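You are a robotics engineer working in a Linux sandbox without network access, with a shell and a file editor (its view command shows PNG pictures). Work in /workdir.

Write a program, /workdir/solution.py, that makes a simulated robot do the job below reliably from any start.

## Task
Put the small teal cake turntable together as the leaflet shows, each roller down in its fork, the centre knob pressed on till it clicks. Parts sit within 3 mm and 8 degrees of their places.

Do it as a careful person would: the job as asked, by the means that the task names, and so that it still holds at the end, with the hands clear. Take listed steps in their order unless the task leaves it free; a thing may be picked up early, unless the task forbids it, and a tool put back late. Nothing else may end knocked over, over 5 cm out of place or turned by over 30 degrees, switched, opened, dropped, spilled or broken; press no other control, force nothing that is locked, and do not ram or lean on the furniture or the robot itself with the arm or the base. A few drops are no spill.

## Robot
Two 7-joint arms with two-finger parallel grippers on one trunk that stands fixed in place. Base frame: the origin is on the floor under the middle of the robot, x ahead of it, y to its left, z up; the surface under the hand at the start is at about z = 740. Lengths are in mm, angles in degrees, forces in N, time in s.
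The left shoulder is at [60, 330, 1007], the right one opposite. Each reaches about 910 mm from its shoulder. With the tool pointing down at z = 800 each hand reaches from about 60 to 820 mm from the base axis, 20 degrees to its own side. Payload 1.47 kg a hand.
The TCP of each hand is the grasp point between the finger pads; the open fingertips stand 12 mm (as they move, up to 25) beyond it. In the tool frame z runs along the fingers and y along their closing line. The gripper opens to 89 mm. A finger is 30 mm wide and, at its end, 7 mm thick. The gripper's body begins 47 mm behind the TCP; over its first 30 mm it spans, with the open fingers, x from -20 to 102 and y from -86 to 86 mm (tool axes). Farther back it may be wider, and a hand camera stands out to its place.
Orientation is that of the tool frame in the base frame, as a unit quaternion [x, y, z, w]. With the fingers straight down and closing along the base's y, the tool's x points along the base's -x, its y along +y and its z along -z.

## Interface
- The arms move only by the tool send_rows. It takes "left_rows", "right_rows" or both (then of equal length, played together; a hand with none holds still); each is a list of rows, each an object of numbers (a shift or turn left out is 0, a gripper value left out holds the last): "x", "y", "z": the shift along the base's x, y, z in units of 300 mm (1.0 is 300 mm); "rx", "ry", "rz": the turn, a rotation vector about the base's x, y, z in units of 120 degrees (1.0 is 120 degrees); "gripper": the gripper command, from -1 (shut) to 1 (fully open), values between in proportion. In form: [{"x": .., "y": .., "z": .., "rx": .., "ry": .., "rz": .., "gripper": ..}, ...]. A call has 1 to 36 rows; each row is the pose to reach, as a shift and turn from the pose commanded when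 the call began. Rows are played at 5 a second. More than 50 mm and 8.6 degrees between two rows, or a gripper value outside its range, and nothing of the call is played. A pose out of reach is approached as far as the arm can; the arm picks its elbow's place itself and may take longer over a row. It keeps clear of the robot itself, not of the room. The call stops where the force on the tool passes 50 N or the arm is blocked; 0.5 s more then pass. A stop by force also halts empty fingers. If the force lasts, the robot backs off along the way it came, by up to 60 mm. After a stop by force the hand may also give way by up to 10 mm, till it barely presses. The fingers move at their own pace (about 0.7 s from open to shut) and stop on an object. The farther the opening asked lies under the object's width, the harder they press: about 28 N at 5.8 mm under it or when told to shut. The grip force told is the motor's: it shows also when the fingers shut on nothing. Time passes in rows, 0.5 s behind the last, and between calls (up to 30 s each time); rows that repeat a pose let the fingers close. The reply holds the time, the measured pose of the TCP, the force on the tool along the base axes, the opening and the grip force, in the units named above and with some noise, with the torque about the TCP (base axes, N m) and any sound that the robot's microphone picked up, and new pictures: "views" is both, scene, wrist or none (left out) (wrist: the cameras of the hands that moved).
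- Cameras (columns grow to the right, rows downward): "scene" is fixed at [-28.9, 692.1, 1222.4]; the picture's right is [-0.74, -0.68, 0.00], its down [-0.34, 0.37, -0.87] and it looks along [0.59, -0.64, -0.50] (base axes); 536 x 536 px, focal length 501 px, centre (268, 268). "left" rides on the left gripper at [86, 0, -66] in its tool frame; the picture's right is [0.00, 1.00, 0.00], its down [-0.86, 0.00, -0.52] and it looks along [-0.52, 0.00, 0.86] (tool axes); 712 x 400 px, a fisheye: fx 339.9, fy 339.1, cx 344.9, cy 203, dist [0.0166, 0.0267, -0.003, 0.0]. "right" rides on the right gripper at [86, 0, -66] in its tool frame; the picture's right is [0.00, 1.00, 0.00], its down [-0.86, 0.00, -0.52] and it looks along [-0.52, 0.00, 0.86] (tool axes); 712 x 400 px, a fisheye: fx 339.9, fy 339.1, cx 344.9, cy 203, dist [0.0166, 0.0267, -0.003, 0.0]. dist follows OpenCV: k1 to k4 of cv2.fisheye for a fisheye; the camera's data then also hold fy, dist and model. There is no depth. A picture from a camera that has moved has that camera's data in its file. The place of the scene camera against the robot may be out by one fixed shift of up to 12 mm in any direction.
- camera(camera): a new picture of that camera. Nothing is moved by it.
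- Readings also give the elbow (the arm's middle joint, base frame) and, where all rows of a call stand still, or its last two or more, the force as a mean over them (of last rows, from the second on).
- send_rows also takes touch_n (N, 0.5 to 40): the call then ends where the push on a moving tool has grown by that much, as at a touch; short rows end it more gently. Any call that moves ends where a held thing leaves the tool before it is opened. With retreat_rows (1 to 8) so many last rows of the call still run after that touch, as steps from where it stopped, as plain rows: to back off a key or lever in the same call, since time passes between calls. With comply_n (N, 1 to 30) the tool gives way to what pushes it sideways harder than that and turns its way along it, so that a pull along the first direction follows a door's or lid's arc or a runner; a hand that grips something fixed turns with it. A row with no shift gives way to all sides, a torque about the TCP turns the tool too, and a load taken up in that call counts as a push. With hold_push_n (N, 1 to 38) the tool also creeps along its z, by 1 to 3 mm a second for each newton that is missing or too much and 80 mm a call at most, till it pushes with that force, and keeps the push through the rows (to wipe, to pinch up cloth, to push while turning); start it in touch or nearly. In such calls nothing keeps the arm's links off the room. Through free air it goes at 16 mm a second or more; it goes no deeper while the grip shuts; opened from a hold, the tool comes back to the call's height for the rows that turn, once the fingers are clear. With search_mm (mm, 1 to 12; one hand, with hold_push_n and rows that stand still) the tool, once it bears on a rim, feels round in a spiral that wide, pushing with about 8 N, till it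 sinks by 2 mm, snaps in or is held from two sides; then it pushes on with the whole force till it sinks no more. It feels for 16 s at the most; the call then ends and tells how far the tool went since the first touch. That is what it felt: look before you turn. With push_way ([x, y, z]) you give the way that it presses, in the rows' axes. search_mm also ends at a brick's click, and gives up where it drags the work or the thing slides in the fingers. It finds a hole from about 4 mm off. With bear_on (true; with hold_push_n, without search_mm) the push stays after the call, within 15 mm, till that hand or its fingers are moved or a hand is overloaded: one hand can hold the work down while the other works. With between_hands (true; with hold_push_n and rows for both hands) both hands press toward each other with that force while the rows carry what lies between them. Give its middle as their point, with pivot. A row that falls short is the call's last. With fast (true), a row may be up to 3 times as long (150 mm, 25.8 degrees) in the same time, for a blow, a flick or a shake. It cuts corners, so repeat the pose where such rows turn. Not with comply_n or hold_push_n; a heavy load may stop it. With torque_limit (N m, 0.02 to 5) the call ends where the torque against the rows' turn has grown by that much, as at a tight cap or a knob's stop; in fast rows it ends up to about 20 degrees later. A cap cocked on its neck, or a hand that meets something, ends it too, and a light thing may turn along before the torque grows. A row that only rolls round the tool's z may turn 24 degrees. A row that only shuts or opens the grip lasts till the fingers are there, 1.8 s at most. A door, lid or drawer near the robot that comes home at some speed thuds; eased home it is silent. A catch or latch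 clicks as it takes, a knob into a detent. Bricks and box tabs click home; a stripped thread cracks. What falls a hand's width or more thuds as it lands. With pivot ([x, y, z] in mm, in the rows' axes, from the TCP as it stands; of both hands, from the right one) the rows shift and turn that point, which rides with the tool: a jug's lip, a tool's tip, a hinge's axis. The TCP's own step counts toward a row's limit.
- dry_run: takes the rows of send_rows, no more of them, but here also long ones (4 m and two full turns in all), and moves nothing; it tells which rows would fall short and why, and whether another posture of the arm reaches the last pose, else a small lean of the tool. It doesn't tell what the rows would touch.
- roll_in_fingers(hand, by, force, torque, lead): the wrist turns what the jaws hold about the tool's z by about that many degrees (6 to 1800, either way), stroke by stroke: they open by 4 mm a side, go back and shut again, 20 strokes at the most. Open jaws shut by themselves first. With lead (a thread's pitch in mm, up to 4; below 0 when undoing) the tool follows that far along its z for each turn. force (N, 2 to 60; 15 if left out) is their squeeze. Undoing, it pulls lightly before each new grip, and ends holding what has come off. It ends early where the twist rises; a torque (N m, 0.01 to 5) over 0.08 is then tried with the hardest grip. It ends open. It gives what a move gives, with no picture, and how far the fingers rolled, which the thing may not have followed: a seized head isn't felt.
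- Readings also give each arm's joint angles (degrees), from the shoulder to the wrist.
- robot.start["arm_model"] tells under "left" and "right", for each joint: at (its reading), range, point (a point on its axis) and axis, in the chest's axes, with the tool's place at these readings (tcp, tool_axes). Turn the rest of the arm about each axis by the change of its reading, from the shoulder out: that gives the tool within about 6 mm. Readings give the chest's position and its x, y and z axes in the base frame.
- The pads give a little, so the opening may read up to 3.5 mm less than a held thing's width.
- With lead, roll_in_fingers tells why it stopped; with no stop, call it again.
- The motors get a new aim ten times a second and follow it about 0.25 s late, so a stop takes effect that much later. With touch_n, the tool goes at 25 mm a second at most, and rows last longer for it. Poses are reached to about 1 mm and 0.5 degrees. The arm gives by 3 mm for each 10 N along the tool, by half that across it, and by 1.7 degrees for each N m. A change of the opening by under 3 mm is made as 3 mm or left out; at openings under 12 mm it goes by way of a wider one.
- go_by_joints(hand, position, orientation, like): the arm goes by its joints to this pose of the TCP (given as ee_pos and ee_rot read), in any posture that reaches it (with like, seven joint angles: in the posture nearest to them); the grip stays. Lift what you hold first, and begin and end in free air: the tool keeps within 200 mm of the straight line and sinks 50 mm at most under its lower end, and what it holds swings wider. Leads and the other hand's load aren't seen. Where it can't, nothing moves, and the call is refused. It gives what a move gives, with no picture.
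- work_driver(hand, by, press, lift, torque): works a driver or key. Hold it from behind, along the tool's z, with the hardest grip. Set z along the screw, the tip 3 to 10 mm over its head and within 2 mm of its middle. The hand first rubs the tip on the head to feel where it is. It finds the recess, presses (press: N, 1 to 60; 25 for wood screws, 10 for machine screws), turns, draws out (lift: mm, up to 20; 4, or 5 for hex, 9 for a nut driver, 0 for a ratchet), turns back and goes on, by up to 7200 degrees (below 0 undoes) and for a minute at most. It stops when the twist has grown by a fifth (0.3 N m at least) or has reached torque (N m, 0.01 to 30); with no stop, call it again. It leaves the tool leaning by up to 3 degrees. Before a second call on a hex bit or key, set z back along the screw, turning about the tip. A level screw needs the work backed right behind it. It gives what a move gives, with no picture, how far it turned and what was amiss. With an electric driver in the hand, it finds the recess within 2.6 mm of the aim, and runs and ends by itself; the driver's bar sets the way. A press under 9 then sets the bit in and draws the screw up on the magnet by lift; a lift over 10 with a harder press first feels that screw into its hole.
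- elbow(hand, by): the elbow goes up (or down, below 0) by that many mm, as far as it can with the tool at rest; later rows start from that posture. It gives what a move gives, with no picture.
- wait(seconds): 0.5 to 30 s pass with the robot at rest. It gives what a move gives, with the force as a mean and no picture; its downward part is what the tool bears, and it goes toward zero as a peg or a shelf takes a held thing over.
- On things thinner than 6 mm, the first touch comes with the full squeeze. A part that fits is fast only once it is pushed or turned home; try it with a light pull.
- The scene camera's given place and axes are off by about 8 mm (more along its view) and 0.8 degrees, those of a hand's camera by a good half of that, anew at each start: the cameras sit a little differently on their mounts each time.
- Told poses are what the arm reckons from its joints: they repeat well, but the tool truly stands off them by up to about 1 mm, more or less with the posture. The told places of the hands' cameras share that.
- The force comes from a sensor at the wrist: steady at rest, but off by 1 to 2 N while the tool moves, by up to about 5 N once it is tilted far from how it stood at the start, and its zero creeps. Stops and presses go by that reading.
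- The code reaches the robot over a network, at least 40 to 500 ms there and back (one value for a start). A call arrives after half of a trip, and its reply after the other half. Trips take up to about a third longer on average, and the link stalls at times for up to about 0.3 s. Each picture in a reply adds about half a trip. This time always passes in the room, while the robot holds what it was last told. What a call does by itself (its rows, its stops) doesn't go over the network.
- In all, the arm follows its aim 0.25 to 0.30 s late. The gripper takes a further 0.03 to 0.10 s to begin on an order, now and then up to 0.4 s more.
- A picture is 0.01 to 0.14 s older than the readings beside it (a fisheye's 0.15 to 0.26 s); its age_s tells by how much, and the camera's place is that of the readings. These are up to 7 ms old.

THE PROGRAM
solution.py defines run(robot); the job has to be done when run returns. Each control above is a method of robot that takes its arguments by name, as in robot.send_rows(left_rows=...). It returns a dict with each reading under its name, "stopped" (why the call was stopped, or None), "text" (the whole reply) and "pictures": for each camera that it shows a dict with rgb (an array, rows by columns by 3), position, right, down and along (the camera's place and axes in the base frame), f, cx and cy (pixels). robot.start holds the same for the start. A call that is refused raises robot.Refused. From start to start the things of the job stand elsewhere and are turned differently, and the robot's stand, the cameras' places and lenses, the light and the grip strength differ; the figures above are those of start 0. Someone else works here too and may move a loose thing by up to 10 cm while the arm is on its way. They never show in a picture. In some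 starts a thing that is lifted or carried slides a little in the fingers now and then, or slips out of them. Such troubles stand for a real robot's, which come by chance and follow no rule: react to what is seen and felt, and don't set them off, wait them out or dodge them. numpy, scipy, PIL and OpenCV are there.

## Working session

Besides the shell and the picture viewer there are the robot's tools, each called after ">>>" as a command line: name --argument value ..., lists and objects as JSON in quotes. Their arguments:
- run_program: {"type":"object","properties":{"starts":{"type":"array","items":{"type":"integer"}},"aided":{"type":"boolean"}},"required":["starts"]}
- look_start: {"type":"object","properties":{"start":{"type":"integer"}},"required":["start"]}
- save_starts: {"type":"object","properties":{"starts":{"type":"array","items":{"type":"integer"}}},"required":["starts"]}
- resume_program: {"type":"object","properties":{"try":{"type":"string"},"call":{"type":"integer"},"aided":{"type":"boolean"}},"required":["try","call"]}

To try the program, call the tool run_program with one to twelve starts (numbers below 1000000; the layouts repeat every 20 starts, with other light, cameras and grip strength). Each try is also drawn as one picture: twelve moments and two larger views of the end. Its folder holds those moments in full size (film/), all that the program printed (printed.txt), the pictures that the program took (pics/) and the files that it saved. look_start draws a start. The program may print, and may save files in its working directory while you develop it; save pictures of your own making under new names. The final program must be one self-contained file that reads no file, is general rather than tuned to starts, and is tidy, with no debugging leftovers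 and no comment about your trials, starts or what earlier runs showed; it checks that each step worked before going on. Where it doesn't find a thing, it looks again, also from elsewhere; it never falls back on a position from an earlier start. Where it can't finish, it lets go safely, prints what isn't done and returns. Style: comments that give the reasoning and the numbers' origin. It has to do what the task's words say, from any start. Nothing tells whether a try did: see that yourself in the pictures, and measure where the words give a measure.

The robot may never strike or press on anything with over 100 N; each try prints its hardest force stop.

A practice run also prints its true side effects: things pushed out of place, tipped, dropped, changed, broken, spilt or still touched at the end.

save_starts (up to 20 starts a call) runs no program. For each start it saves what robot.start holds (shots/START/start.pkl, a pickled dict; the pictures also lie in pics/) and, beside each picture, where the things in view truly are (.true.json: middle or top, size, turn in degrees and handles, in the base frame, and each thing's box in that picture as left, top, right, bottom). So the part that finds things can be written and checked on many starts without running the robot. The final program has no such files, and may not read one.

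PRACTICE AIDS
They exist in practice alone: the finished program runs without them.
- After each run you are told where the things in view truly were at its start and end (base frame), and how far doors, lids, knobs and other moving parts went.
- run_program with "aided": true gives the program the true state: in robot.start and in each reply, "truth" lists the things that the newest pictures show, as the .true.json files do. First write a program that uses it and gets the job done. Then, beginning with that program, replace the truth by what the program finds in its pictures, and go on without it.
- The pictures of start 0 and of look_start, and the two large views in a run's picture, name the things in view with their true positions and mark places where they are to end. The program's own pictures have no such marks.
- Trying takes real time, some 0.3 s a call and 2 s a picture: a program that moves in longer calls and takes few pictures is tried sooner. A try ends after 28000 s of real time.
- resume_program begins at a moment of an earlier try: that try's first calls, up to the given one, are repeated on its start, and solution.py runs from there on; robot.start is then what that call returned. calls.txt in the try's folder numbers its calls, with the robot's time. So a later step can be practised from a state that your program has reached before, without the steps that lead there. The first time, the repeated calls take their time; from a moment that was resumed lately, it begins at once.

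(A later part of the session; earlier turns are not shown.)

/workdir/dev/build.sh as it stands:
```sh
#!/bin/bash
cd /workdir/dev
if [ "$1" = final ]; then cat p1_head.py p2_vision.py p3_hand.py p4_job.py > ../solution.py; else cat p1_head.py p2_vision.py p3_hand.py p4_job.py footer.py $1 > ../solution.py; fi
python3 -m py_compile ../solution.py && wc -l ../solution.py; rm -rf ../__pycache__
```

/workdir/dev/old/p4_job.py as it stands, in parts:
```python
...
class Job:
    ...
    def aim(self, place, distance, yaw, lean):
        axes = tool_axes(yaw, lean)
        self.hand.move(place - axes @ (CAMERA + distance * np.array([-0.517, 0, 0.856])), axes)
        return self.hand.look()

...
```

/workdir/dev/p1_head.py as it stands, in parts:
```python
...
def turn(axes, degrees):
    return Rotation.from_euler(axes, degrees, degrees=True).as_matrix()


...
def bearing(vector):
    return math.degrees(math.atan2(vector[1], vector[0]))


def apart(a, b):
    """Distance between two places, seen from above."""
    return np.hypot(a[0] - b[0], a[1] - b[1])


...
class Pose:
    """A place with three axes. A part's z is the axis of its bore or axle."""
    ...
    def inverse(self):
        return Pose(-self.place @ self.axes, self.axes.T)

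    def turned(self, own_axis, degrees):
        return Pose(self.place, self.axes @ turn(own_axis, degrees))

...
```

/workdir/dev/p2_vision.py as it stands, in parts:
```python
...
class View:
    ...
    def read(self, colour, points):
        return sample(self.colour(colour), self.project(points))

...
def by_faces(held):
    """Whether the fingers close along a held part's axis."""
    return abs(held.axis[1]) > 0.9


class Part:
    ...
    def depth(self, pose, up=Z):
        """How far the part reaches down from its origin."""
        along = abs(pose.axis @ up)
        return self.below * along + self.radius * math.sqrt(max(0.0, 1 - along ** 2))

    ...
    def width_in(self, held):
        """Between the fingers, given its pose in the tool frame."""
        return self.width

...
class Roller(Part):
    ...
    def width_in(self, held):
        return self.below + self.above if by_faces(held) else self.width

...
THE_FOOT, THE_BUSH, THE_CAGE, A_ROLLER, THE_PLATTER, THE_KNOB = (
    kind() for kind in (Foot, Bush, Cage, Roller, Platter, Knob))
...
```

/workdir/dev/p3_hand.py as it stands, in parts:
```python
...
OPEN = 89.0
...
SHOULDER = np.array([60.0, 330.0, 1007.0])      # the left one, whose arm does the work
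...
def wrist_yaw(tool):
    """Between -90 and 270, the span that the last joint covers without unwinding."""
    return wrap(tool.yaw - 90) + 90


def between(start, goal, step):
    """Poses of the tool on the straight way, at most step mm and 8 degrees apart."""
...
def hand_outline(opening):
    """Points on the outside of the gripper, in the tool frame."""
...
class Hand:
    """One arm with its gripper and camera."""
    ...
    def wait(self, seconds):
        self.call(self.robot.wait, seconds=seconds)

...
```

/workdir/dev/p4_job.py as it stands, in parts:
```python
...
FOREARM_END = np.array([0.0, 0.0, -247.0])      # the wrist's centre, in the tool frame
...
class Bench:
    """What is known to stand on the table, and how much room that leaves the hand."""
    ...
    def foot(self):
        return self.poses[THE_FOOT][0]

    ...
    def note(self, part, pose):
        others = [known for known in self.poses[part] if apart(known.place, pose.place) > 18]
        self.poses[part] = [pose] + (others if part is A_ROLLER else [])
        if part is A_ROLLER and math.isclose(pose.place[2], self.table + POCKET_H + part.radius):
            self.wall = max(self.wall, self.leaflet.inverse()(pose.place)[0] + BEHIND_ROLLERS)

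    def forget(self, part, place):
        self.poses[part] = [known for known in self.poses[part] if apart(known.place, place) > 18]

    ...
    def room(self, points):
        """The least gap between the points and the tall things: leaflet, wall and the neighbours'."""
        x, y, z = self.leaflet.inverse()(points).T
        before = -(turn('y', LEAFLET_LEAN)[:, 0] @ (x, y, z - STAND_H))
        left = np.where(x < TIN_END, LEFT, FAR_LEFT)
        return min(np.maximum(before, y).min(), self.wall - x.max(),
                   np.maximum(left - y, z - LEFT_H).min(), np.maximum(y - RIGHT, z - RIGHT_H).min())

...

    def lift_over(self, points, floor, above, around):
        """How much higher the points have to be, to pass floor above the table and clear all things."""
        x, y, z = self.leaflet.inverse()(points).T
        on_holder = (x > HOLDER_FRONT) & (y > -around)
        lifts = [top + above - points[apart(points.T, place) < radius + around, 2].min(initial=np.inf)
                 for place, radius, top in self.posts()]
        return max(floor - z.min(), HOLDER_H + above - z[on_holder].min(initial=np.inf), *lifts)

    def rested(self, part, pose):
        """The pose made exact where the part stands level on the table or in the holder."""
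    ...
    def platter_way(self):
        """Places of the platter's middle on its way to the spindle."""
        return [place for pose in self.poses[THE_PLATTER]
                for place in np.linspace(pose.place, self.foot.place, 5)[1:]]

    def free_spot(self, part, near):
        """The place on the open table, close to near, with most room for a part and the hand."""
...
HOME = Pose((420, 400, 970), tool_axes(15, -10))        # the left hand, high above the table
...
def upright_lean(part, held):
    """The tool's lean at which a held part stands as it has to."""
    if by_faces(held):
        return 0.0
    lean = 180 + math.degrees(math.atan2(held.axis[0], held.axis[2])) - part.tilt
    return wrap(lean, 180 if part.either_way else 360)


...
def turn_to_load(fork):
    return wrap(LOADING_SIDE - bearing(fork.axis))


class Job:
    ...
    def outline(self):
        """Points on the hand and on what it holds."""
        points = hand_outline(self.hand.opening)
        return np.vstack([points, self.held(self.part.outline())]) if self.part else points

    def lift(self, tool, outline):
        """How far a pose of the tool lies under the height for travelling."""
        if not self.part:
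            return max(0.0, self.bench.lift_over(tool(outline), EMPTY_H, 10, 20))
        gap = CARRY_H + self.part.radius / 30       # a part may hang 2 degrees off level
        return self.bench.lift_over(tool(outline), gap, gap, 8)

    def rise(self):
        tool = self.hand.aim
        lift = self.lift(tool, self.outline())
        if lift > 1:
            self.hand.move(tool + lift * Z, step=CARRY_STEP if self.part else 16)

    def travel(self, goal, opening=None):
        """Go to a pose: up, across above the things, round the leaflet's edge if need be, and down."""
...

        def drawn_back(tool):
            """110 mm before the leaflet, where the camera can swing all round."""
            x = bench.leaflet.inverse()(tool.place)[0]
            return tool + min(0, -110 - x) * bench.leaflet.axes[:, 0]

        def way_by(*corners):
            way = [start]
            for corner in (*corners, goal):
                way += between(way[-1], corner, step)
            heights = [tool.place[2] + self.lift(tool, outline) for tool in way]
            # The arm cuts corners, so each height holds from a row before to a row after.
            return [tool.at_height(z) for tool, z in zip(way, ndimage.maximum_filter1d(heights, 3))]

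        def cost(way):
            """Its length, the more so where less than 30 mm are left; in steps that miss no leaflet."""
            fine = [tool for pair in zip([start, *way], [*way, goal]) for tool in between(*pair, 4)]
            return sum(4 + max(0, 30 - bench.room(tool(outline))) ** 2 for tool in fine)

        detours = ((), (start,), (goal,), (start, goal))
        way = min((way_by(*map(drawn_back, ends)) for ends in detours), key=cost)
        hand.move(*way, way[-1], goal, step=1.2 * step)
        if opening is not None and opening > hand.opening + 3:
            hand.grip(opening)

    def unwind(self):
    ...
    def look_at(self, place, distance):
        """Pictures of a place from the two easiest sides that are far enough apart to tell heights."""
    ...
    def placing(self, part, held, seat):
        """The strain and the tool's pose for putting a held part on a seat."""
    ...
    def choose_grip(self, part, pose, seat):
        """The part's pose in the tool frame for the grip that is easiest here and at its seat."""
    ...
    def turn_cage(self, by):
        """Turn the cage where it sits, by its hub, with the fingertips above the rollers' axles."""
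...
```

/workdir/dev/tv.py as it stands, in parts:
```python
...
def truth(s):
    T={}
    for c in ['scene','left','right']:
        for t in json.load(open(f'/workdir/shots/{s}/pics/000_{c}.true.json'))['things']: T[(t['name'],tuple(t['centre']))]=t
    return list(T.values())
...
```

```bash
cd /workdir/dev; cat tv.py | head -40; cat > t16.py <<'EOF'
# offline planner check with a kinematic mock hand
from tv import *
import sys
exec(open('p3_hand.py').read()+open('p4_job.py').read())
_p=print; msgs=[]
def print(*a): msgs.append(' '.join(map(str,a)))
class Mock:
    def __init__(s,job): s.job=job; s.aim=s.pose=HOME; s.opening=OPEN; s.least=99; s.rows=0; s.swing=99; s.far=0; s.top=0
    def move(s,*goals,step=40,**o):
        for g in goals:
            s.rows+=len(between(s.aim,g,step))
            for t in between(s.aim,g,2):
                s.least=min(s.least,s.true.room(t(dense(s.opening))))
                w=t(FOREARM_END)-SHOULDER; s.swing=min(s.swing,wrist_yaw(t)-bearing(w)); s.far=max(s.far,np.linalg.norm(w))
                if s.job.part: s.top=max(s.top,(t@s.job.held).place[2]-s.job.part.depth(t@s.job.held)-740)
            s.aim=s.pose=g
    go=move
    def grip(s,o): s.opening=o
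    def look(s): return None
_d={}
def dense(o):
    if o not in _d: _d[o]=hand_outline(o)
    return _d[o]
names={'bronze bush':THE_BUSH,'roller cage':THE_CAGE,'turntable roller':A_ROLLER,'small platter':THE_PLATTER,'centre knob':THE_KNOB}
for s in map(int,sys.argv[1:]):
    T=truth(s); L=[t for t in T if t['name']=='turntable leaflet'][0]
    fr=Pose((*L['centre'][:2],740)).turned('z',L['yaw']+90)@Pose((-72.5,210,0))
    ft=[t for t in T if t['name']=='turntable foot'][0]
    job=Job.__new__(Job); job.part=job.held=None; job.mishaps=0; job.hand=h=Mock(job); job.filled=[]
    job.bench=b=h.true=Bench(Pose((*ft['centre'][:2],760.3)),fr)
    for t in T:
        p=names.get(t['name'])
        if p is A_ROLLER: b.note(p,b.rested(p,Pose(t['centre'],turn('ZY',(t['yaw']+90,90)))))
        elif p: b.note(p,Pose((*t['centre'][:2],740+p.below)).turned('z',t['yaw']))
    out=[]; t0=time.time(); done=[]
    for p in [THE_BUSH,THE_CAGE]+[A_ROLLER]*5+[THE_PLATTER,THE_KNOB]:
        h.least=h.swing=99; h.far=h.top=0
        job.look_at(b.foot.place+15*Z,220)
        seat=b.seat(p); extra=''
        if p is A_ROLLER:
            forks=THE_CAGE.forks(b.poses[THE_CAGE][0])
            k=min((k for k in range(5) if k not in done),key=lambda k:abs(turn_to_load(forks[k]))); done.append(k)
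            by=turn_to_load(forks[k])
            if abs(by)>40:
                l0=h.least; h.least=99
                job.turn_cage(by); b.note(THE_CAGE,b.poses[THE_CAGE][0].turned('z',by)); extra=f' T{by:.0f}/{h.least:.0f}/{h.swing:.0f}'; h.least=l0
            seat=THE_CAGE.forks(b.poses[THE_CAGE][0])[k]
        if p is THE_PLATTER:
            knob=b.poses[THE_KNOB][0]
            for i in range(4):
                inway=any(apart(knob.place,q)<145 for q in b.platter_way()); spot=b.free_spot(THE_KNOB,knob.place)
                if inway and apart(spot,knob.place)>25:
                    extra+=f' Kmove{apart(spot,knob.place):.0f}>{min(apart(spot,q) for q in b.platter_way()):.0f}'; knob=Pose(spot+7.5*Z); b.note(THE_KNOB,knob)
                elif inway: extra+=f' Kstay{min(apart(knob.place,q) for q in b.platter_way()):.0f}'; break
                else: break
        pose=min(b.poses[p],key=lambda q:apart(q.place,b.foot.place))
        job.look_at(pose.place,175+0.6*p.radius); l1,sw1=h.least,h.swing; h.least=h.swing=99
        held=job.choose_grip(p,pose,seat); tool=pose@held.inverse()
        job.travel(tool+28*Z,p.width_in(held)+10); h.move(tool); h.grip(p.width_in(held)); job.part,job.held=p,held; b.forget(p,pose.place); job.rise()
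        st,tl=job.placing(p,held,seat); job.travel(tl+job.lift(tl,job.outline())*Z); h.move(tl)
        job.part=None; h.grip(p.width_in(held)+10)
        if p is not A_ROLLER: b.note(p,tl@held)
        job.rise()
        roll=math.degrees(math.asin(tool.axes[2,1])); lean=upright_lean(p,held)
        out.append(f"{p.name[0]}:{l1:.0f} r{h.least:.0f}/{h.swing:.0f} h{h.top:.0f}"+extra+(f" L{lean:.0f}o{held.place[0]:.0f}r{roll:.0f}" if abs(roll)+abs(lean)+abs(held.place[0])>1 and p is not THE_PLATTER else '')+('F' if by_faces(held) else '')+(f' far{h.far:.0f}' if h.far>680 else ''))
    _p(s,' | '.join(out),f'rows {h.rows} {time.time()-t0:.0f}s')
EOF
(python3 t16.py 0 1 2 3 4 5 6 7 8 9 > /tmp/a.txt 2>&1 &  python3 t16.py 10 11 12 13 14 15 16 17 18 19 > /tmp/b.txt 2>&1; wait); cat /tmp/a.txt /tmp/b.txt
```

```text
import pickle, types, time, json, glob
exec(open('/workdir/dev/p1_head.py').read()+open('/workdir/dev/p2_vision.py').read())
np.set_printoptions(precision=2,suppress=True,linewidth=170)
class H:
    def __init__(s,mount=None): s.mount=np.zeros(6) if mount is None else np.array(mount,float)
    def view(s,p):
        s.pose=Pose(p['tcp'],Rotation.from_quat(p['quat']).as_matrix()); s.opening=p['w']; return View(p,s)
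def load(run, idx=None):
    V=pickle.load(open(f'/workdir/runs/{run}/views.pkl','rb')); h=H(V[-1]['mount'])
    return [h.view(V[i]) for i in (range(len(V)) if idx is None else idx)]
def show(p): return f'[{p.place[0]:.1f} {p.place[1]:.1f} {p.place[2]:.1f} tilt {p.tilt:.0f} to {bearing(p.axis):.0f} yaw {p.yaw:.0f}]'
def truth(s):
    T={}
    for c in ['scene','left','right']:
        for t in json.load(open(f'/workdir/shots/{s}/pics/000_{c}.true.json'))['things']: T[(t['name'],tuple(t['centre']))]=t
    return list(T.values())
def overlay(v,shape,pose,k=3,pad=15,size=None,window=3,marks=True):
    im=cv2.resize(255*(v.rgb/255)**0.7,None,fx=k,fy=k,interpolation=cv2.INTER_CUBIC); im=np.clip(im,0,255).astype(np.uint8)
    fr=cv2.resize(v.free,None,fx=k,fy=k)<.5; im[fr]=im[fr]*0.7+np.array([0,0,60])
    allp=[]
    for pts,n,c in shape.outline(v,pose):
        uv=v.project(pose(pts)); allp.append(uv)
        if marks:
            for u in uv: cv2.circle(im,tuple(((u+.5)*k-.5).round().astype(int)),1,(255,0,0),-1)
    pts,n,px,_=find_edges(v,shape,pose,window)
    if marks:
        for u in px: cv2.circle(im,tuple(((u+.5)*k-.5).round().astype(int)),1,(0,255,0),-1)
    allp=np.vstack(allp); c=(allp.min(0)+allp.max(0))/2*k
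    if size is None: size=((allp.max(0)-allp.min(0)+2*pad)*k).astype(int)
    return cv2.getRectSubPix(im,(int(size[0]),int(size[1])),tuple(float(round(x)) for x in c))
def tile(ims,n):
    h=max(i.shape[0] for i in ims); w=max(i.shape[1] for i in ims)
    ims=[np.pad(i,((0,h-i.shape[0]),(0,w-i.shape[1]),(0,0))) for i in ims]; ims+=[ims[0]*0]*(-len(ims)%n)
    return np.vstack([np.hstack(ims[i:i+n]) for i in range(0,len(ims),n)])
def save(name, im): cv2.imwrite(name, np.clip(im, 0, 255).astype(np.uint8)[:, :, ::-1])
0 b:86 r99/58 h68 | c:73 r72/52 h70 | r:23 r28/39 h49F | r:37 r30/88 h49 T-57/99/28F | r:21 r22/40 h49 T-72/99/23 L0o-4r0F | r:52 r37/82 h49 T-72/99/23F | r:21 r25/51 h49 T-72/99/23F | p:82 r55/60 h71 Kmove45>161 | k:82 r99/58 h68 rows 945 4s
1 b:86 r81/52 h68 | c:24 r15/32 h70 L18o8r0 | r:23 r32/65 h49 L0o-4r0F | r:25 r11/90 h49 T-69/69/21F | r:25 r11/3 h49 T-72/67/28 L10o6r0 | r:27 r31/85 h49 T-72/67/28F | r:29 r13/-3 h49 T-72/67/28 L10o6r0 | p:58 r36/55 h71 | k:48 r92/53 h68 rows 982 3s
2 b:22 r13/21 h68 | c:39 r29/28 h70 L10o6r0 | r:21 r42/3 h49 | r:33 r30/66 h49 T57/74/31F | r:24 r18/1 h49 T72/72/21 L18o8r0 | r:25 r30/60 h49 T72/72/21F | r:24 r18/-7 h49 T72/72/21 L18o8r0 | p:58 r19/10 h71 Kmove137>166 | k:31 r93/54 h68 rows 1063 3s
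3 b:99 r99/52 h68 | c:50 r44/51 h70 | r:26 r25/16 h49 L0o-4r0F | r:22 r31/34 h49 T61/88/32 L0o-4r0F | r:21 r7/-11 h49 T72/87/22 L10o8r-7 | r:26 r36/75 h49 T72/87/22F | r:28 r11/-13 h49 T72/87/22 L10o6r-0 | p:76 r36/56 h71 Kmove321>170 | k:66 r99/60 h68 rows 1033 3s
4 b:24 r13/26 h68 | c:49 r36/55 h70 | r:20 r20/89 h49F | r:22 r18/84 h49 T45/99/37F | r:26 r11/-4 h49 T72/99/27 L18o8r0 | r:26 r42/61 h49 T72/99/27F | r:19 r19/-11 h49 T72/99/27 L18o8r0 | p:99 r55/62 h71 | k:94 r99/51 h68 rows 971 3s
5 b:73 r79/54 h68 | c:49 r18/56 h70 | r:22 r28/25 h49 L0o-4r0F | r:24 r24/82 h49 T-55/70/30F | r:34 r12/-6 h49 T-72/67/23 L10o6r-0 | r:31 r27/79 h53 T-72/67/23F | r:22 r17/-14 h49 T-72/67/23 L10o6r-0 | p:55 r33/-1 h71 Kmove118>166 | k:45 r90/54 h68 rows 1038 4s
6 b:68 r55/53 h68 | c:82 r79/56 h70 | r:26 r27/43 h49F | r:26 r9/-15 h49 T43/84/38 L0o0r7 | r:23 r39/66 h49 T72/75/28F | r:29 r15/-31 h49 T72/75/28 L18o8r-0 | r:24 r25/54 h53 T72/75/28F | p:54 r34/62 h71 Kmove176>170 | k:47 r99/54 h68 rows 1017 4s
7 b:83 r88/57 h68 | c:49 r18/50 h70 | r:21 r33/38 h49 L0o-4r0F | r:22 r37/73 h49 T-43/83/40F | r:24 r20/-3 h49 T-72/78/21 L18o8r0 | r:24 r37/57 h49 T-72/78/21F | r:26 r17/-13 h49 T-72/78/21 L18o8r0 | p:62 r23/59 h71 Kmove47>162 | k:35 r80/52 h68 rows 1052 4s
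8 b:86 r99/58 h68 | c:96 r82/56 h70 | r:22 r13/13 h49 L0o0r-7 | r:28 r28/11 h49 T-65/99/30 | r:18 r12/12 h49 T-72/99/23 | r:52 r42/5 h49 T-72/99/23 | r:21 r25/6 h49 T-72/99/23 | p:95 r54/46 h71 | k:80 r90/57 h68 rows 954 3s
9 b:91 r99/53 h68 | c:49 r39/53 h70 | r:22 r42/13 h49 L0o-4r0F | r:25 r29/88 h49F | r:24 r12/2 h49 T-105/99/16 L10o6r0 | r:29 r26/83 h49 T-72/99/19F | r:26 r15/-7 h49 T-72/99/19 L10o6r0 | p:99 r63/64 h71 Kmove122>162 | k:68 r75/56 h68 rows 1003 4s
10 b:25 r30/55 h68 | c:49 r13/55 h70 | r:25 r21/81 h49F | r:29 r29/74 h49 T-55/99/30F | r:23 r11/-13 h49 T-72/99/23 L10o6r0 | r:30 r13/-16 h49 T-72/99/23 L10o8r7 | r:22 r40/68 h49 T-72/99/23F | p:99 r55/47 h71 Kmove307>163 | k:35 r32/58 h68 rows 1062 4s
11 b:86 r99/51 h68 | c:24 r14/59 h70 | r:21 r19/17 h49F | r:23 r22/87 h49 T61/96/29F | r:21 r20/-0 h49 T72/92/29 L10o6r0 | r:33 r28/82 h49 T72/92/29F | r:25 r21/-7 h49 T72/92/29 L10o6r0 | p:80 r43/56 h71 | k:36 r12/59 h68 rows 1016 4s
12 b:86 r93/55 h68 | c:49 r26/57 h70 | r:22 r22/46 h49F | r:28 r35/80 h49 T65/82/28F | r:20 r16/-7 h49 T72/80/28 L10o6r-0 | r:33 r13/-14 h49 T72/80/28 L10o6r-0 | r:25 r30/76 h53 T72/80/28F | p:57 r48/64 h71 | k:47 r54/57 h68 rows 1042 4s
13 b:91 r95/60 h68 | c:56 r50/57 h70 | r:23 r23/78 h49 L0o-4r0F | r:26 r39/10 h49 T-47/91/37 | r:24 r13/46 h49 T-72/85/22 L0o-4r0F | r:39 r27/94 h53 T-72/85/22F | r:21 r15/4 h49 T-72/85/22 | p:74 r32/58 h71 | k:44 r92/55 h68 rows 1020 4s
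14 b:86 r99/52 h68 | c:49 r14/56 h70 | r:25 r13/93 h49F | r:25 r13/88 h49 T65/93/26F | r:27 r12/1 h49 T72/91/26 L10o6r0 | r:24 r42/81 h49 T72/91/26F | r:31 r12/-6 h49 T72/91/26 L10o6r0 | p:80 r57/62 h71 | k:69 r99/55 h68 rows 996 4s
15 b:85 r99/55 h68 | c:58 r52/58 h70 | r:23 r22/7 h49 | r:22 r22/91 h49 T-65/91/26F | r:20 r17/4 h49 T-72/91/19 | r:46 r36/86 h49 T-72/91/19F | r:21 r16/58 h49 T-72/91/19F | p:64 r43/58 h71 Kmove201>173 | k:55 r99/55 h68 rows 997 3s
16 b:29 r35/53 h68 | c:53 r48/51 h70 | r:20 r20/11 h49 L0o-4r0F | r:23 r21/5 h49 T-43/99/36 | r:20 r7/8 h49 T-72/99/27 L18o8r0 | r:24 r37/88 h49 T-72/99/27F | r:26 r22/1 h49 T-72/99/27 L18o8r0 | p:99 r87/56 h71 | k:80 r95/57 h68 rows 1006 5s
17 b:37 r32/58 h68 | c:56 r52/29 h70 | r:22 r24/25 h49 L0o-4r0F | r:22 r33/28 h49 T45/99/38 L0o-4r0F | r:21 r8/1 h49 T72/99/28 L18o8r-0 | r:27 r37/61 h49 T72/99/28F | r:30 r18/-6 h49 T72/99/28 L18o8r-0 | p:98 r59/63 h71 Kmove227>162 | k:93 r99/51 h68 rows 1032 4s
18 b:85 r92/58 h68 | c:99 r90/59 h70 | r:23 r39/36 h49 L0o-4r0F | r:22 r43/71 h49 T-49/84/32F | r:25 r19/-3 h49 T-72/78/29 L18o8r0 | r:26 r41/67 h49 T-72/78/29F | r:28 r17/-11 h49 T-72/78/29 L18o8r0 | p:68 r24/57 h71 Kmove277>168 | k:54 r77/51 h68 rows 976 4s
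19 b:22 r13/52 h68 | c:79 r76/58 h70 | r:23 r15/32 h49 | r:29 r32/86 h49 T65/96/31F | r:27 r17/12 h49 T72/97/21 L0o-4r0F | r:39 r32/79 h49 T72/97/21F | r:25 r12/12 h49 T72/97/21F | p:71 r56/-4 h71 | k:72 r99/58 h68 rows 1020 4s
```

```bash
cd /workdir; dev/build.sh
```

```text
1553 ../solution.py
```

>>> run_program --starts '[106,117,103,120]'

```text
start 106: the program ran to its end; ended at 810 s after 414 calls; force stops 0; side effects: none; picture: runs/033_start106/film.png
truly, at the start (base frame, mm): turntable foot middle [469.0, 117.0, 771.0], turned -84.0 degrees; bronze bush middle [489.0, 2.0, 749.0], turned 95.0 degrees; roller cage middle [440.0, -104.0, 749.0], turned -97.0 degrees; turntable roller middle [610.0, 454.0, 759.0], turned -105.0 degrees; turntable roller middle [596.0, 402.0, 759.0], turned -105.0 degrees; turntable roller middle [582.0, 350.0, 759.0], turned -105.0 degrees; turntable roller middle [659.0, 413.0, 759.0], turned -105.0 degrees; turntable roller middle [645.0, 361.0, 759.0], turned -105.0 degrees; small platter middle [418.0, 364.0, 749.0], turned -89.0 degrees; centre knob middle [340.0, 145.0, 747.0], turned -155.0 degrees; turntable leaflet middle [658.0, 23.0, 883.0], turned -87.0 degrees; roller holder middle [624.0, 395.0, 746.0], turned -105.0 degrees; cocoa tin middle [332.0, 630.0, 804.0], turned -90.0 degrees; choc spread jar middle [572.0, 680.0, 796.0], turned -90.0 degrees; silicone seal middle [495.0, -279.0, 784.0], turned -90.0 degrees; nozzle holder middle [495.0, -315.0, 762.0], turned -90.0 degrees
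truly, at the end (base frame, mm): turntable foot middle [469.0, 117.0, 771.0], turned -84.0 degrees; roller cage middle [470.0, 118.0, 769.0], turned 36.0 degrees; small platter middle [469.0, 118.0, 782.0], turned -40.0 degrees; centre knob middle [469.0, 117.0, 800.0], turned -141.0 degrees; cocoa tin middle [332.0, 630.0, 804.0], turned -90.0 degrees; roller holder middle [624.0, 395.0, 746.0], turned -105.0 degrees; finger grip middle [365.0, -480.0, 753.0], turned -90.0 degrees; nozzle ring middle [385.0, -360.0, 751.0], turned -90.0 degrees; star nozzle middle [495.0, -349.0, 774.0], turned -90.0 degrees; syringe stand middle [490.0, -480.0, 772.0], turned -90.0 degrees; silicone seal middle [495.0, -279.0, 784.0], turned -90.0 degrees; choc spread jar middle [572.0, 680.0, 796.0], turned -90.0 degrees; nozzle holder middle [495.0, -315.0, 762.0], turned -90.0 degrees; syringe leaflet middle [669.0, -480.0, 883.0], turned -90.0 degrees
The turntable is together.

start 117: the program ran to its end; ended at 984 s after 612 calls; force stops 0; side effects: none; picture: runs/033_start117/film.png
truly, at the start (base frame, mm): turntable foot middle [492.0, 97.0, 771.0], turned -85.0 degrees; bronze bush middle [416.0, -143.0, 749.0], turned -99.0 degrees; roller cage middle [542.0, -119.0, 749.0], turned -25.0 degrees; turntable roller middle [667.0, 389.0, 759.0], turned -91.0 degrees; turntable roller middle [666.0, 335.0, 759.0], turned -91.0 degrees; turntable roller middle [665.0, 281.0, 759.0], turned -91.0 degrees; turntable roller middle [725.0, 362.0, 759.0], turned -91.0 degrees; turntable roller middle [724.0, 308.0, 759.0], turned -91.0 degrees; small platter middle [518.0, 326.0, 749.0], turned -90.0 degrees; centre knob middle [373.0, 163.0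, 747.0], turned -90.0 degrees; turntable leaflet middle [719.0, 25.0, 883.0], turned -90.0 degrees; cocoa tin middle [382.0, 580.0, 804.0], turned -90.0 degrees; roller holder middle [695.0, 336.0, 746.0], turned -91.0 degrees; silicone seal middle [545.0, -329.0, 784.0], turned -90.0 degrees; choc spread jar middle [622.0, 630.0, 796.0], turned -90.0 degrees; nozzle holder middle [545.0, -365.0, 762.0], turned -90.0 degrees
truly, at the end (base frame, mm): turntable foot middle [492.0, 98.0, 771.0], turned -85.0 degrees; bronze bush middle [493.0, 98.0, 770.0], turned -172.0 degrees; roller cage middle [492.0, 96.0, 769.0], turned -108.0 degrees; turntable roller middle [517.0, 357.0, 751.0], turned 49.0 degrees; turntable roller middle [476.0, 47.0, 771.0], turned -20.0 degrees; turntable roller middle [534.0, 66.0, 771.0], turned 52.0 degrees; turntable roller middle [477.0, 147.0, 771.0], turned 16.0 degrees; turntable roller middle [440.0, 97.0, 771.0], turned 88.0 degrees; small platter middle [518.0, 326.0, 749.0], turned -90.0 degrees; centre knob middle [373.0, 163.0, 747.0], turned -90.0 degrees; cocoa tin middle [382.0, 580.0, 804.0], turned -90.0 degrees; nozzle ring middle [435.0, -410.0, 751.0], turned -90.0 degrees; finger grip middle [415.0, -530.0, 753.0], turned -90.0 degrees; choc spread jar middle [622.0, 630.0, 796.0], turned -90.0 degrees; star nozzle middle [545.0, -399.0, 774.0], turned -90.0 degrees; roller holder middle [695.0, 336.0, 746.0], turned -91.0 degrees
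Trying again: stopped in row 18 (left hand): the held thing left the tool; the commanded pose is now the measu
Trying again: the roller is nowhere to be seen
Trying again: the roller is nowhere to be seen
Trying again: the roller is nowhere to be seen
Not fitted: roller, platter, knob (the roller is nowhere to be seen).

start 103: the program ran to its end; ended at 825 s after 450 calls; force stops 0; side effects: none; picture: runs/033_start103/film.png
truly, at the start (base frame, mm): turntable foot middle [470.0, 165.0, 771.0], turned -86.0 degrees; bronze bush middle [338.0, 193.0, 749.0], turned 83.0 degrees; roller cage middle [445.0, -39.0, 749.0], turned 164.0 degrees; turntable roller middle [603.0, 469.0, 759.0], turned -87.0 degrees; turntable roller middle [606.0, 415.0, 759.0], turned -87.0 degrees; turntable roller middle [610.0, 361.0, 759.0], turned -87.0 degrees; turntable roller middle [663.0, 445.0, 759.0], turned -87.0 degrees; turntable roller middle [666.0, 391.0, 759.0], turned -87.0 degrees; small platter middle [465.0, 468.0, 749.0], turned -86.0 degrees; centre knob middle [362.0, 337.0, 747.0], turned -147.0 degrees; turntable leaflet middle [668.0, 112.0, 883.0], turned -90.0 degrees; cocoa tin middle [332.0, 680.0, 804.0], turned -90.0 degrees; silicone seal middle [495.0, -229.0, 784.0], turned -90.0 degrees; choc spread jar middle [572.0, 730.0, 796.0], turned -90.0 degrees; roller holder middle [635.0, 417.0, 746.0], turned -87.0 degrees; birthday candle middle [396.0, 828.0, 788.0], turned -90.0 degrees
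truly, at the end (base frame, mm): turntable foot middle [471.0, 165.0, 771.0], turned -86.0 degrees; roller cage middle [470.0, 165.0, 769.0], turned 107.0 degrees; small platter middle [470.0, 164.0, 782.0], turned 140.0 degrees; centre knob middle [471.0, 165.0, 800.0], turned -167.0 degrees; roller holder middle [635.0, 417.0, 746.0], turned -87.0 degrees; finger grip middle [365.0, -430.0, 753.0], turned -90.0 degrees; cocoa tin middle [332.0, 680.0, 804.0], turned -90.0 degrees; nozzle ring middle [385.0, -310.0, 751.0], turned -90.0 degrees; syringe stand middle [490.0, -430.0, 772.0], turned -90.0 degrees; star nozzle middle [495.0, -299.0, 774.0], turned -90.0 degrees; silicone seal middle [495.0, -229.0, 784.0], turned -90.0 degrees; nozzle holder middle [495.0, -265.0, 762.0], turned -90.0 degrees; syringe leaflet middle [669.0, -430.0, 883.0], turned -90.0 degrees; turntable leaflet middle [668.0, 112.0, 883.0], turned -90.0 degrees; choc spread jar middle [572.0, 730.0, 796.0], turned -90.0 degrees
Trying again: the bush is no longer there
The turntable is together.

start 120: the program ran to its end; ended at 717 s after 404 calls; force stops 0; side effects: none; picture: runs/033_start120/film.png
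truly, at the start (base frame, mm): turntable foot middle [503.0, 128.0, 771.0], turned -84.0 degrees; bronze bush middle [404.0, 8.0, 749.0], turned -75.0 degrees; roller cage middle [488.0, -100.0, 749.0], turned -1.0 degrees; turntable roller middle [623.0, 407.0, 759.0], turned -90.0 degrees; turntable roller middle [622.0, 353.0, 759.0], turned -90.0 degrees; turntable roller middle [622.0, 299.0, 759.0], turned -90.0 degrees; turntable roller middle [681.0, 380.0, 759.0], turned -90.0 degrees; turntable roller middle [680.0, 326.0, 759.0], turned -90.0 degrees; small platter middle [456.0, 342.0, 749.0], turned 100.0 degrees; centre knob middle [485.0, 5.0, 747.0], turned 159.0 degrees; cocoa tin middle [382.0, 580.0, 804.0], turned -90.0 degrees; roller holder middle [651.0, 354.0, 746.0], turned -90.0 degrees; turntable leaflet middle [719.0, 25.0, 883.0], turned -90.0 degrees; choc spread jar middle [622.0, 630.0, 796.0], turned -90.0 degrees; silicone seal middle [545.0, -329.0, 784.0], turned -90.0 degrees; birthday candle middle [446.0, 728.0, 788.0], turned -90.0 degrees
truly, at the end (base frame, mm): turntable foot middle [503.0, 128.0, 771.0], turned -84.0 degrees; roller cage middle [503.0, 129.0, 769.0], turned 107.0 degrees; small platter middle [504.0, 128.0, 782.0], turned 140.0 degrees; centre knob middle [503.0, 128.0, 800.0], turned 172.0 degrees; cocoa tin middle [382.0, 580.0, 804.0], turned -90.0 degrees; roller holder middle [652.0, 354.0, 746.0], turned -90.0 degrees; nozzle ring middle [435.0, -410.0, 751.0], turned -90.0 degrees; finger grip middle [415.0, -530.0, 753.0], turned -90.0 degrees; choc spread jar middle [622.0, 630.0, 796.0], turned -90.0 degrees; star nozzle middle [545.0, -399.0, 774.0], turned -90.0 degrees; silicone seal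 middle [545.0, -329.0, 784.0], turned -90.0 degrees; nozzle holder middle [545.0, -365.0, 762.0], turned -90.0 degrees; birthday candle middle [446.0, 728.0, 788.0], turned -90.0 degrees; syringe stand middle [540.0, -530.0, 772.0], turned -90.0 degrees; cake pillar middle [498.0, 742.0, 798.0], turned -90.0 degrees; syringe leaflet middle [719.0, -530.0, 883.0], turned -90.0 degrees
The turntable is together.
```

```bash
cd /workdir; grep -n '##' runs/033_start117/log.txt | sed -n 1,200p | cut -c1-170 | grep -v 'empty_forks\|on_spindle\|follow' | tail -50; grep -n 'left the tool' runs/033_start117/log.txt | cut -c1-300
```

```text
70:##   grip room 56 yaw 17 lean 0 [-0.   0.  22.2]
74:##   pick cage [-0.3  0.3  0.1] 0.0 0.88
82:##   has_slid cage [-0.3  0.5  0.7] 0.4 0.82
83:##   has_slid cage [-0.4  0.5  0.7] 0.4 0.82
86:##   lowered [ 0.7 -0.1 16. ] [ 0.  -0.1  0. ]
90:##   pressed insert 22.0 [ 0.7 -0.2 10.6] lift False False
100:## cage stuck 149
108:##   pressed press_home 37.0 [ -2.5   1.7 -12.2] lift -0.2 False
122:## roller  174
127:##   found roller [665.5 282.0 759.5 tilt 90 to -0 yaw -0]
128:##   grip room 40 yaw 90 lean 0 [-4.   0.  29.4]
133:##   pick roller [-0.1  0.2  0. ] 0.0 0.84
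143:##   lowered [ 0.  -0.1  3.1] [-0.2 -0.2  0.2]
158:## roller  226
178:## roller  248
183:##   found roller [666.5 336.1 759.5 tilt 90 to -1 yaw -1]
184:##   grip room 43 yaw 89 lean 0 [-4.   0.  29.4]
188:##   pick roller [-0.2  0.1  0. ] 0.0 0.96
198:##   lowered [-0.6 -0.5  2.4] [ 0.1 -0.2  0. ]
213:## roller  296
233:## roller  319
238:##   found roller [724.7 307.9 759.5 tilt 90 to -1 yaw -1]
239:##   grip room 12 yaw -1 lean 18 [ 8.   0.  21.5]
243:##   pick roller [-0.8  0.2 -0. ] 0.0 0.84
253:##   lowered [ 0.4 -0.3  3.3] [ 0.   0.  -0.4]
268:## roller  367
288:## roller  391
293:##   found roller [667.3 390.2 759.5 tilt 90 to -3 yaw -3]
294:##   grip room 42 yaw 87 lean 0 [ 0.   0.  29.4]
298:##   pick roller [-0.2  0.3  0. ] 0.0 0.93
304:## Trying again: stopped in row 18 (left hand): the held thing left the tool; the commanded pose is now the measured one
319:## roller  433
328:##   found roller [724.8 362.1 759.5 tilt 90 to -4 yaw -4]
329:##   grip room 18 yaw -4 lean 18 [ 8.   0.  21.5]
333:##   pick roller [-0.1 -0.1 -0. ] 0.0 0.82
344:##   lowered [-0.2  0.1  3.4] [ 0.1  0.  -0.6]
361:## roller  500
381:## roller  525
428:##   found roller None
429:## Trying again: the roller is nowhere to be seen
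441:## roller  640
492:##   found roller None
493:## Trying again: the roller is nowhere to be seen
506:## roller  764
552:##   found roller None
553:## Trying again: the roller is nowhere to be seen
565:## roller  874
612:##   found roller None
613:## Not fitted: roller, platter, knob (the roller is nowhere to be seen).
615:## cpu 84
303:418.6 l n22  at [538.  356.2 807. ] yaw 92 lean 0 f [ 0.   0.3 -0.1] w 5.6 j [-7, 16, 4, 126, -2, 38, -89] stopped in row 18 (left hand): the held thing left the tool; the commanded pose is now the measured one
304:## Trying again: stopped in row 18 (left hand): the held thing left the tool; the commanded pose is now the measured one
```

View /workdir/runs/033_start117/film.png

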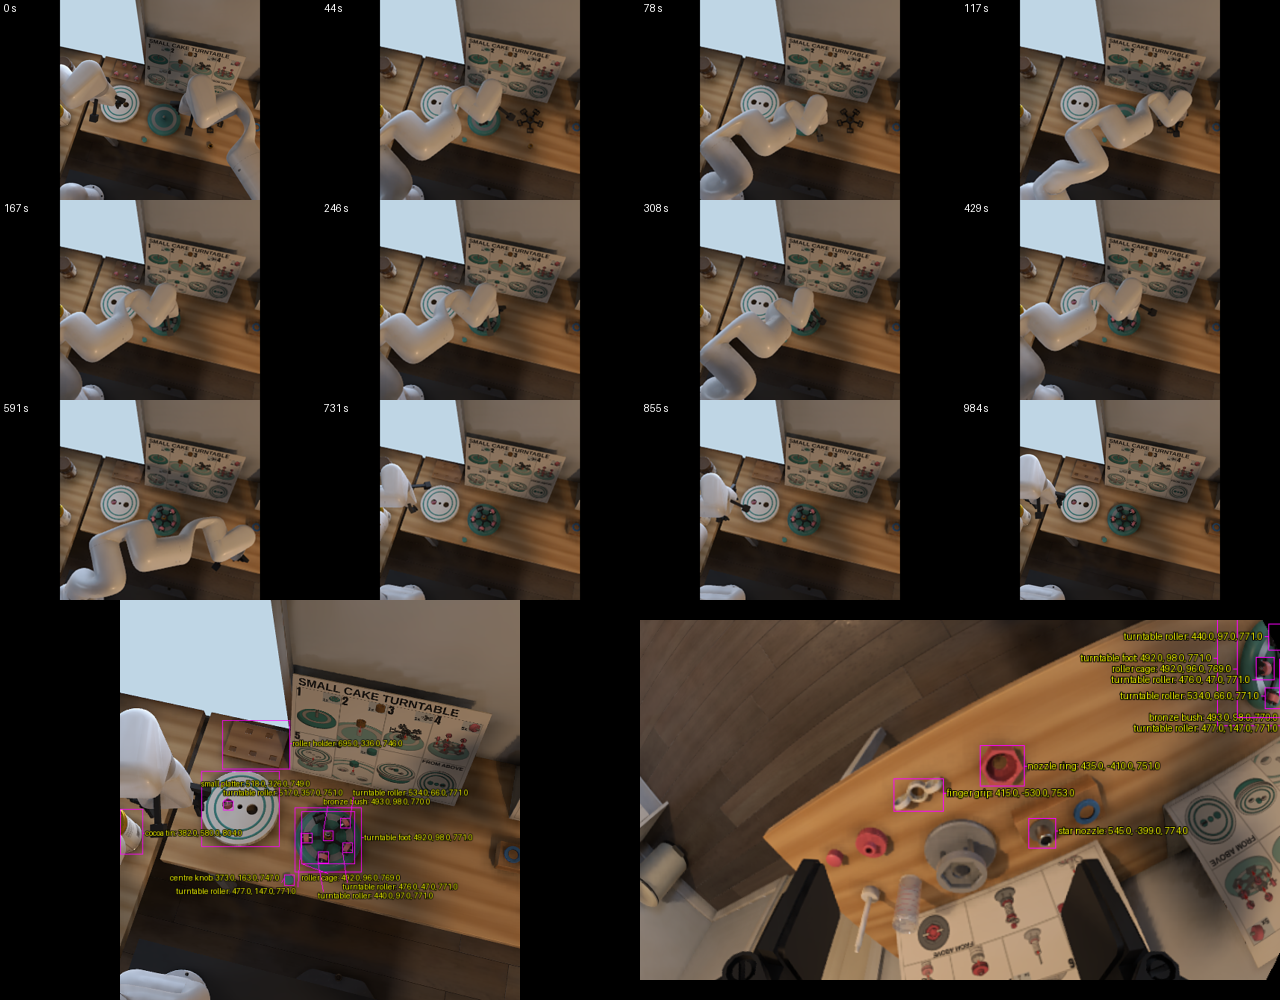

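```bash
cd /workdir/dev; python3 - <<'EOF'
s=open('p4_job.py').read()
old=s[s.index("        def drawn_back(tool):"):s.index("        def way_by(*corners):")]
new='''        def drawn_back(tool, by):
            x = bench.leaflet.inverse()(tool.place)[0]
            return tool + min(0, -by - x) * bench.leaflet.axes[:, 0]

'''
s=s.replace(old,new)
old=s[s.index("        def cost(way):"):s.index("        hand.move(*way, way[-1], goal")]
new='''        def cost(way):
            """Its length in steps that miss no leaflet; more where under 30 mm are left, or over a pit."""
            fine = [tool for pair in zip([start, *way], [*way, goal]) for tool in between(*pair, 4)]
            return sum(4 + max(0, 30 - bench.room(tool(outline))) ** 2
                       + (10 * bench.over_holes(tool.place) if self.part else 0) for tool in fine)

        # 110 mm before the leaflet, the camera can swing all round.
        detours = [()] + [[drawn_back(tool, by) for tool in ends]
                          for ends in ((start,), (goal,), (start, goal)) for by in (50, 80, 110)]
        way = min((way_by(*corners) for corners in detours), key=cost)
'''
s=s.replace(old,new)
s=s.replace('''    def lift_over(self, points''','''    def over_holes(self, place):
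        """How far a place lies within the platter's inner ring, from where a part that has slipped
        may roll into a finger hole. There the fingers would get neither it nor the platter."""
        return sum(max(0, 70 - apart(place, pose.place)) for pose in self.poses[THE_PLATTER])

    def lift_over(self, points''')
open('p4_job.py','w').write(s)
s=open('t16.py').read()
s=s.replace("            s.aim=s.pose=g\n","                if s.job.part and s.true.poses[THE_PLATTER]: s.near=min(s.near,apart(t.place,s.true.poses[THE_PLATTER][0].place)); s.croom=min(s.croom,s.true.room(t(dense(s.opening))))\n            s.aim=s.pose=g\n")
s=s.replace("h.far=h.top=0","h.far=h.top=0; h.near=h.croom=999")
s=s.replace("""    _p(s,' | '""","""        out[-1]=f"{p.name[0]}: pick{b.room(tool(hand_outline(p.width_in(held)))):.0f} carry{h.croom:.0f} near{h.near:.0f}" if p is A_ROLLER else f'{p.name[0]}:{h.least:.0f} {h.near:.0f}'
    _p(s,' | '""")
open('t27.py','w').write(s)
EOF
(python3 t27.py 0 1 2 3 4 5 6 7 8 9 > /tmp/a.txt 2>&1 &  python3 t27.py 10 11 12 13 14 15 16 17 18 19 > /tmp/b.txt 2>&1; wait); cat /tmp/a.txt /tmp/b.txt
```

```text
0 b:99 219 | c:72 219 | r: pick36 carry33 near146 | r: pick44 carry30 near150 | r: pick30 carry30 near135 | r: pick65 carry37 near139 | r: pick29 carry29 near128 | p:55 999 | k:99 0 rows 920 7s
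1 b:81 218 | c:15 218 | r: pick45 carry32 near102 | r: pick11 carry11 near91 | r: pick11 carry11 near98 | r: pick57 carry31 near88 | r: pick13 carry13 near89 | p:36 999 | k:92 0 rows 946 7s
2 b:13 196 | c:29 306 | r: pick47 carry40 near103 | r: pick46 carry30 near80 | r: pick18 carry18 near88 | r: pick46 carry30 near77 | r: pick18 carry18 near78 | p:19 999 | k:93 0 rows 1027 8s
3 b:99 295 | c:44 303 | r: pick28 carry28 near120 | r: pick54 carry44 near88 | r: pick7 carry7 near89 | r: pick39 carry38 near80 | r: pick11 carry11 near84 | p:36 999 | k:99 0 rows 989 7s
4 b:13 233 | c:36 233 | r: pick20 carry20 near101 | r: pick18 carry19 near81 | r: pick15 carry15 near91 | r: pick46 carry46 near70 | r: pick19 carry19 near76 | p:55 999 | k:99 0 rows 940 9s
5 b:79 235 | c:18 235 | r: pick54 carry27 near103 | r: pick29 carry29 near102 | r: pick12 carry12 near103 | r: pick62 carry29 near100 | r: pick17 carry17 near101 | p:33 999 | k:90 0 rows 998 7s
6 b:55 252 | c:79 252 | r: pick41 carry27 near102 | r: pick9 carry9 near101 | r: pick45 carry36 near97 | r: pick15 carry15 near97 | r: pick29 carry29 near95 | p:34 999 | k:99 0 rows 983 12s
7 b:88 273 | c:18 273 | r: pick42 carry27 near66 | r: pick47 carry35 near61 | r: pick20 carry20 near65 | r: pick43 carry18 near109 | r: pick17 carry17 near60 | p:23 999 | k:80 0 rows 1004 6s
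8 b:99 237 | c:82 237 | r: pick15 carry15 near157 | r: pick56 carry28 near170 | r: pick12 carry12 near147 | r: pick87 carry42 near151 | r: pick25 carry25 near138 | p:54 999 | k:90 0 rows 933 7s
9 b:99 246 | c:39 246 | r: pick54 carry39 near85 | r: pick30 carry30 near92 | r: pick12 carry12 near91 | r: pick59 carry50 near81 | r: pick15 carry15 near84 | p:63 999 | k:75 0 rows 988 6s
10 b:30 328 | c:13 328 | r: pick21 carry21 near127 | r: pick32 carry33 near111 | r: pick14 carry14 near93 | r: pick13 carry13 near108 | r: pick52 carry52 near100 | p:55 999 | k:32 0 rows 1043 8s
11 b:99 180 | c:14 244 | r: pick19 carry20 near108 | r: pick23 carry23 near101 | r: pick20 carry20 near105 | r: pick63 carry28 near117 | r: pick21 carry21 near99 | p:43 999 | k:12 0 rows 991 8s
12 b:93 175 | c:26 203 | r: pick22 carry23 near89 | r: pick39 carry38 near86 | r: pick16 carry16 near89 | r: pick13 carry13 near85 | r: pick54 carry30 near94 | p:48 999 | k:64 0 rows 1023 6s
13 b:95 279 | c:50 279 | r: pick43 carry33 near125 | r: pick48 carry40 near116 | r: pick17 carry17 near116 | r: pick53 carry36 near111 | r: pick15 carry15 near112 | p:32 999 | k:92 0 rows 989 10s
14 b:99 243 | c:14 243 | r: pick13 carry14 near94 | r: pick13 carry14 near74 | r: pick12 carry12 near80 | r: pick54 carry24 near101 | r: pick12 carry12 near70 | p:57 999 | k:99 0 rows 956 8s
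15 b:99 251 | c:52 251 | r: pick22 carry23 near110 | r: pick25 carry26 near102 | r: pick17 carry17 near105 | r: pick73 carry36 near110 | r: pick20 carry20 near99 | p:43 999 | k:99 0 rows 961 10s
16 b:35 164 | c:48 219 | r: pick29 carry29 near92 | r: pick33 carry33 near77 | r: pick11 carry11 near84 | r: pick40 carry40 near63 | r: pick22 carry22 near68 | p:87 999 | k:95 0 rows 988 8s
17 b:32 230 | c:52 230 | r: pick35 carry35 near82 | r: pick46 carry46 near69 | r: pick12 carry12 near80 | r: pick45 carry45 near62 | r: pick18 carry18 near67 | p:59 999 | k:99 0 rows 1002 11s
18 b:92 190 | c:90 257 | r: pick47 carry38 near102 | r: pick46 carry39 near80 | r: pick19 carry19 near97 | r: pick44 carry41 near69 | r: pick17 carry17 near72 | p:24 999 | k:77 0 rows 948 11s
19 b:13 276 | c:76 276 | r: pick20 carry20 near128 | r: pick44 carry37 near134 | r: pick17 carry17 near140 | r: pick43 carry32 near147 | r: pick12 carry12 near97 | p:56 999 | k:99 0 rows 997 6s
```

```bash
cd /workdir/dev; cat > ex27.py <<'EOF'

# ---- experiment: forced releases at uniformly random rows of the carries
_init, _send, _state = Job.__init__, Hand.send, {}
def init(job, robot):
    _init(job, robot)
    _state.update(job=job, left=7, rng=np.random.default_rng(int(robot.start['pictures']['left']['rgb'].sum()) % 100000 + SEED))
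SEED = 0
def send(hand, rows, **o):
    job = _state['job']
    if job.part and _state['left'] and 'x' in rows[0] and 'hold_push_n' not in o:
        ks = np.flatnonzero(_state['rng'].random(len(rows)) < 1 / 75)
        if len(ks):
            k = ks[0]; _state['left'] -= 1
            width = job.part.width_in(job.held)
            at = hand.aim.place + 300 * np.array([rows[k][c] for c in 'xyz'])
            rows = [dict(r) for r in (rows + rows[-1:] * 3)[:k + 3]]
            for r in rows[k:]: r['gripper'] = (width + 8) / 44.5 - 1
            _send(hand, rows, **o); hand.aim = hand.pose
            _send(hand, [{'z': 10 / 300}, {'z': 20 / 300}, {'z': 20 / 300, 'gripper': (width - 7) / 44.5 - 1}]); hand.wait(0.5)
            return f'FORCED {job.part.name} at {(at - job.bench.foot.place).round()}'
    return _send(hand, rows, **o)
Job.__init__, Hand.send = init, send
EOF
cd ..; dev/build.sh ex27.py
```

```text
1582 ../solution.py
```

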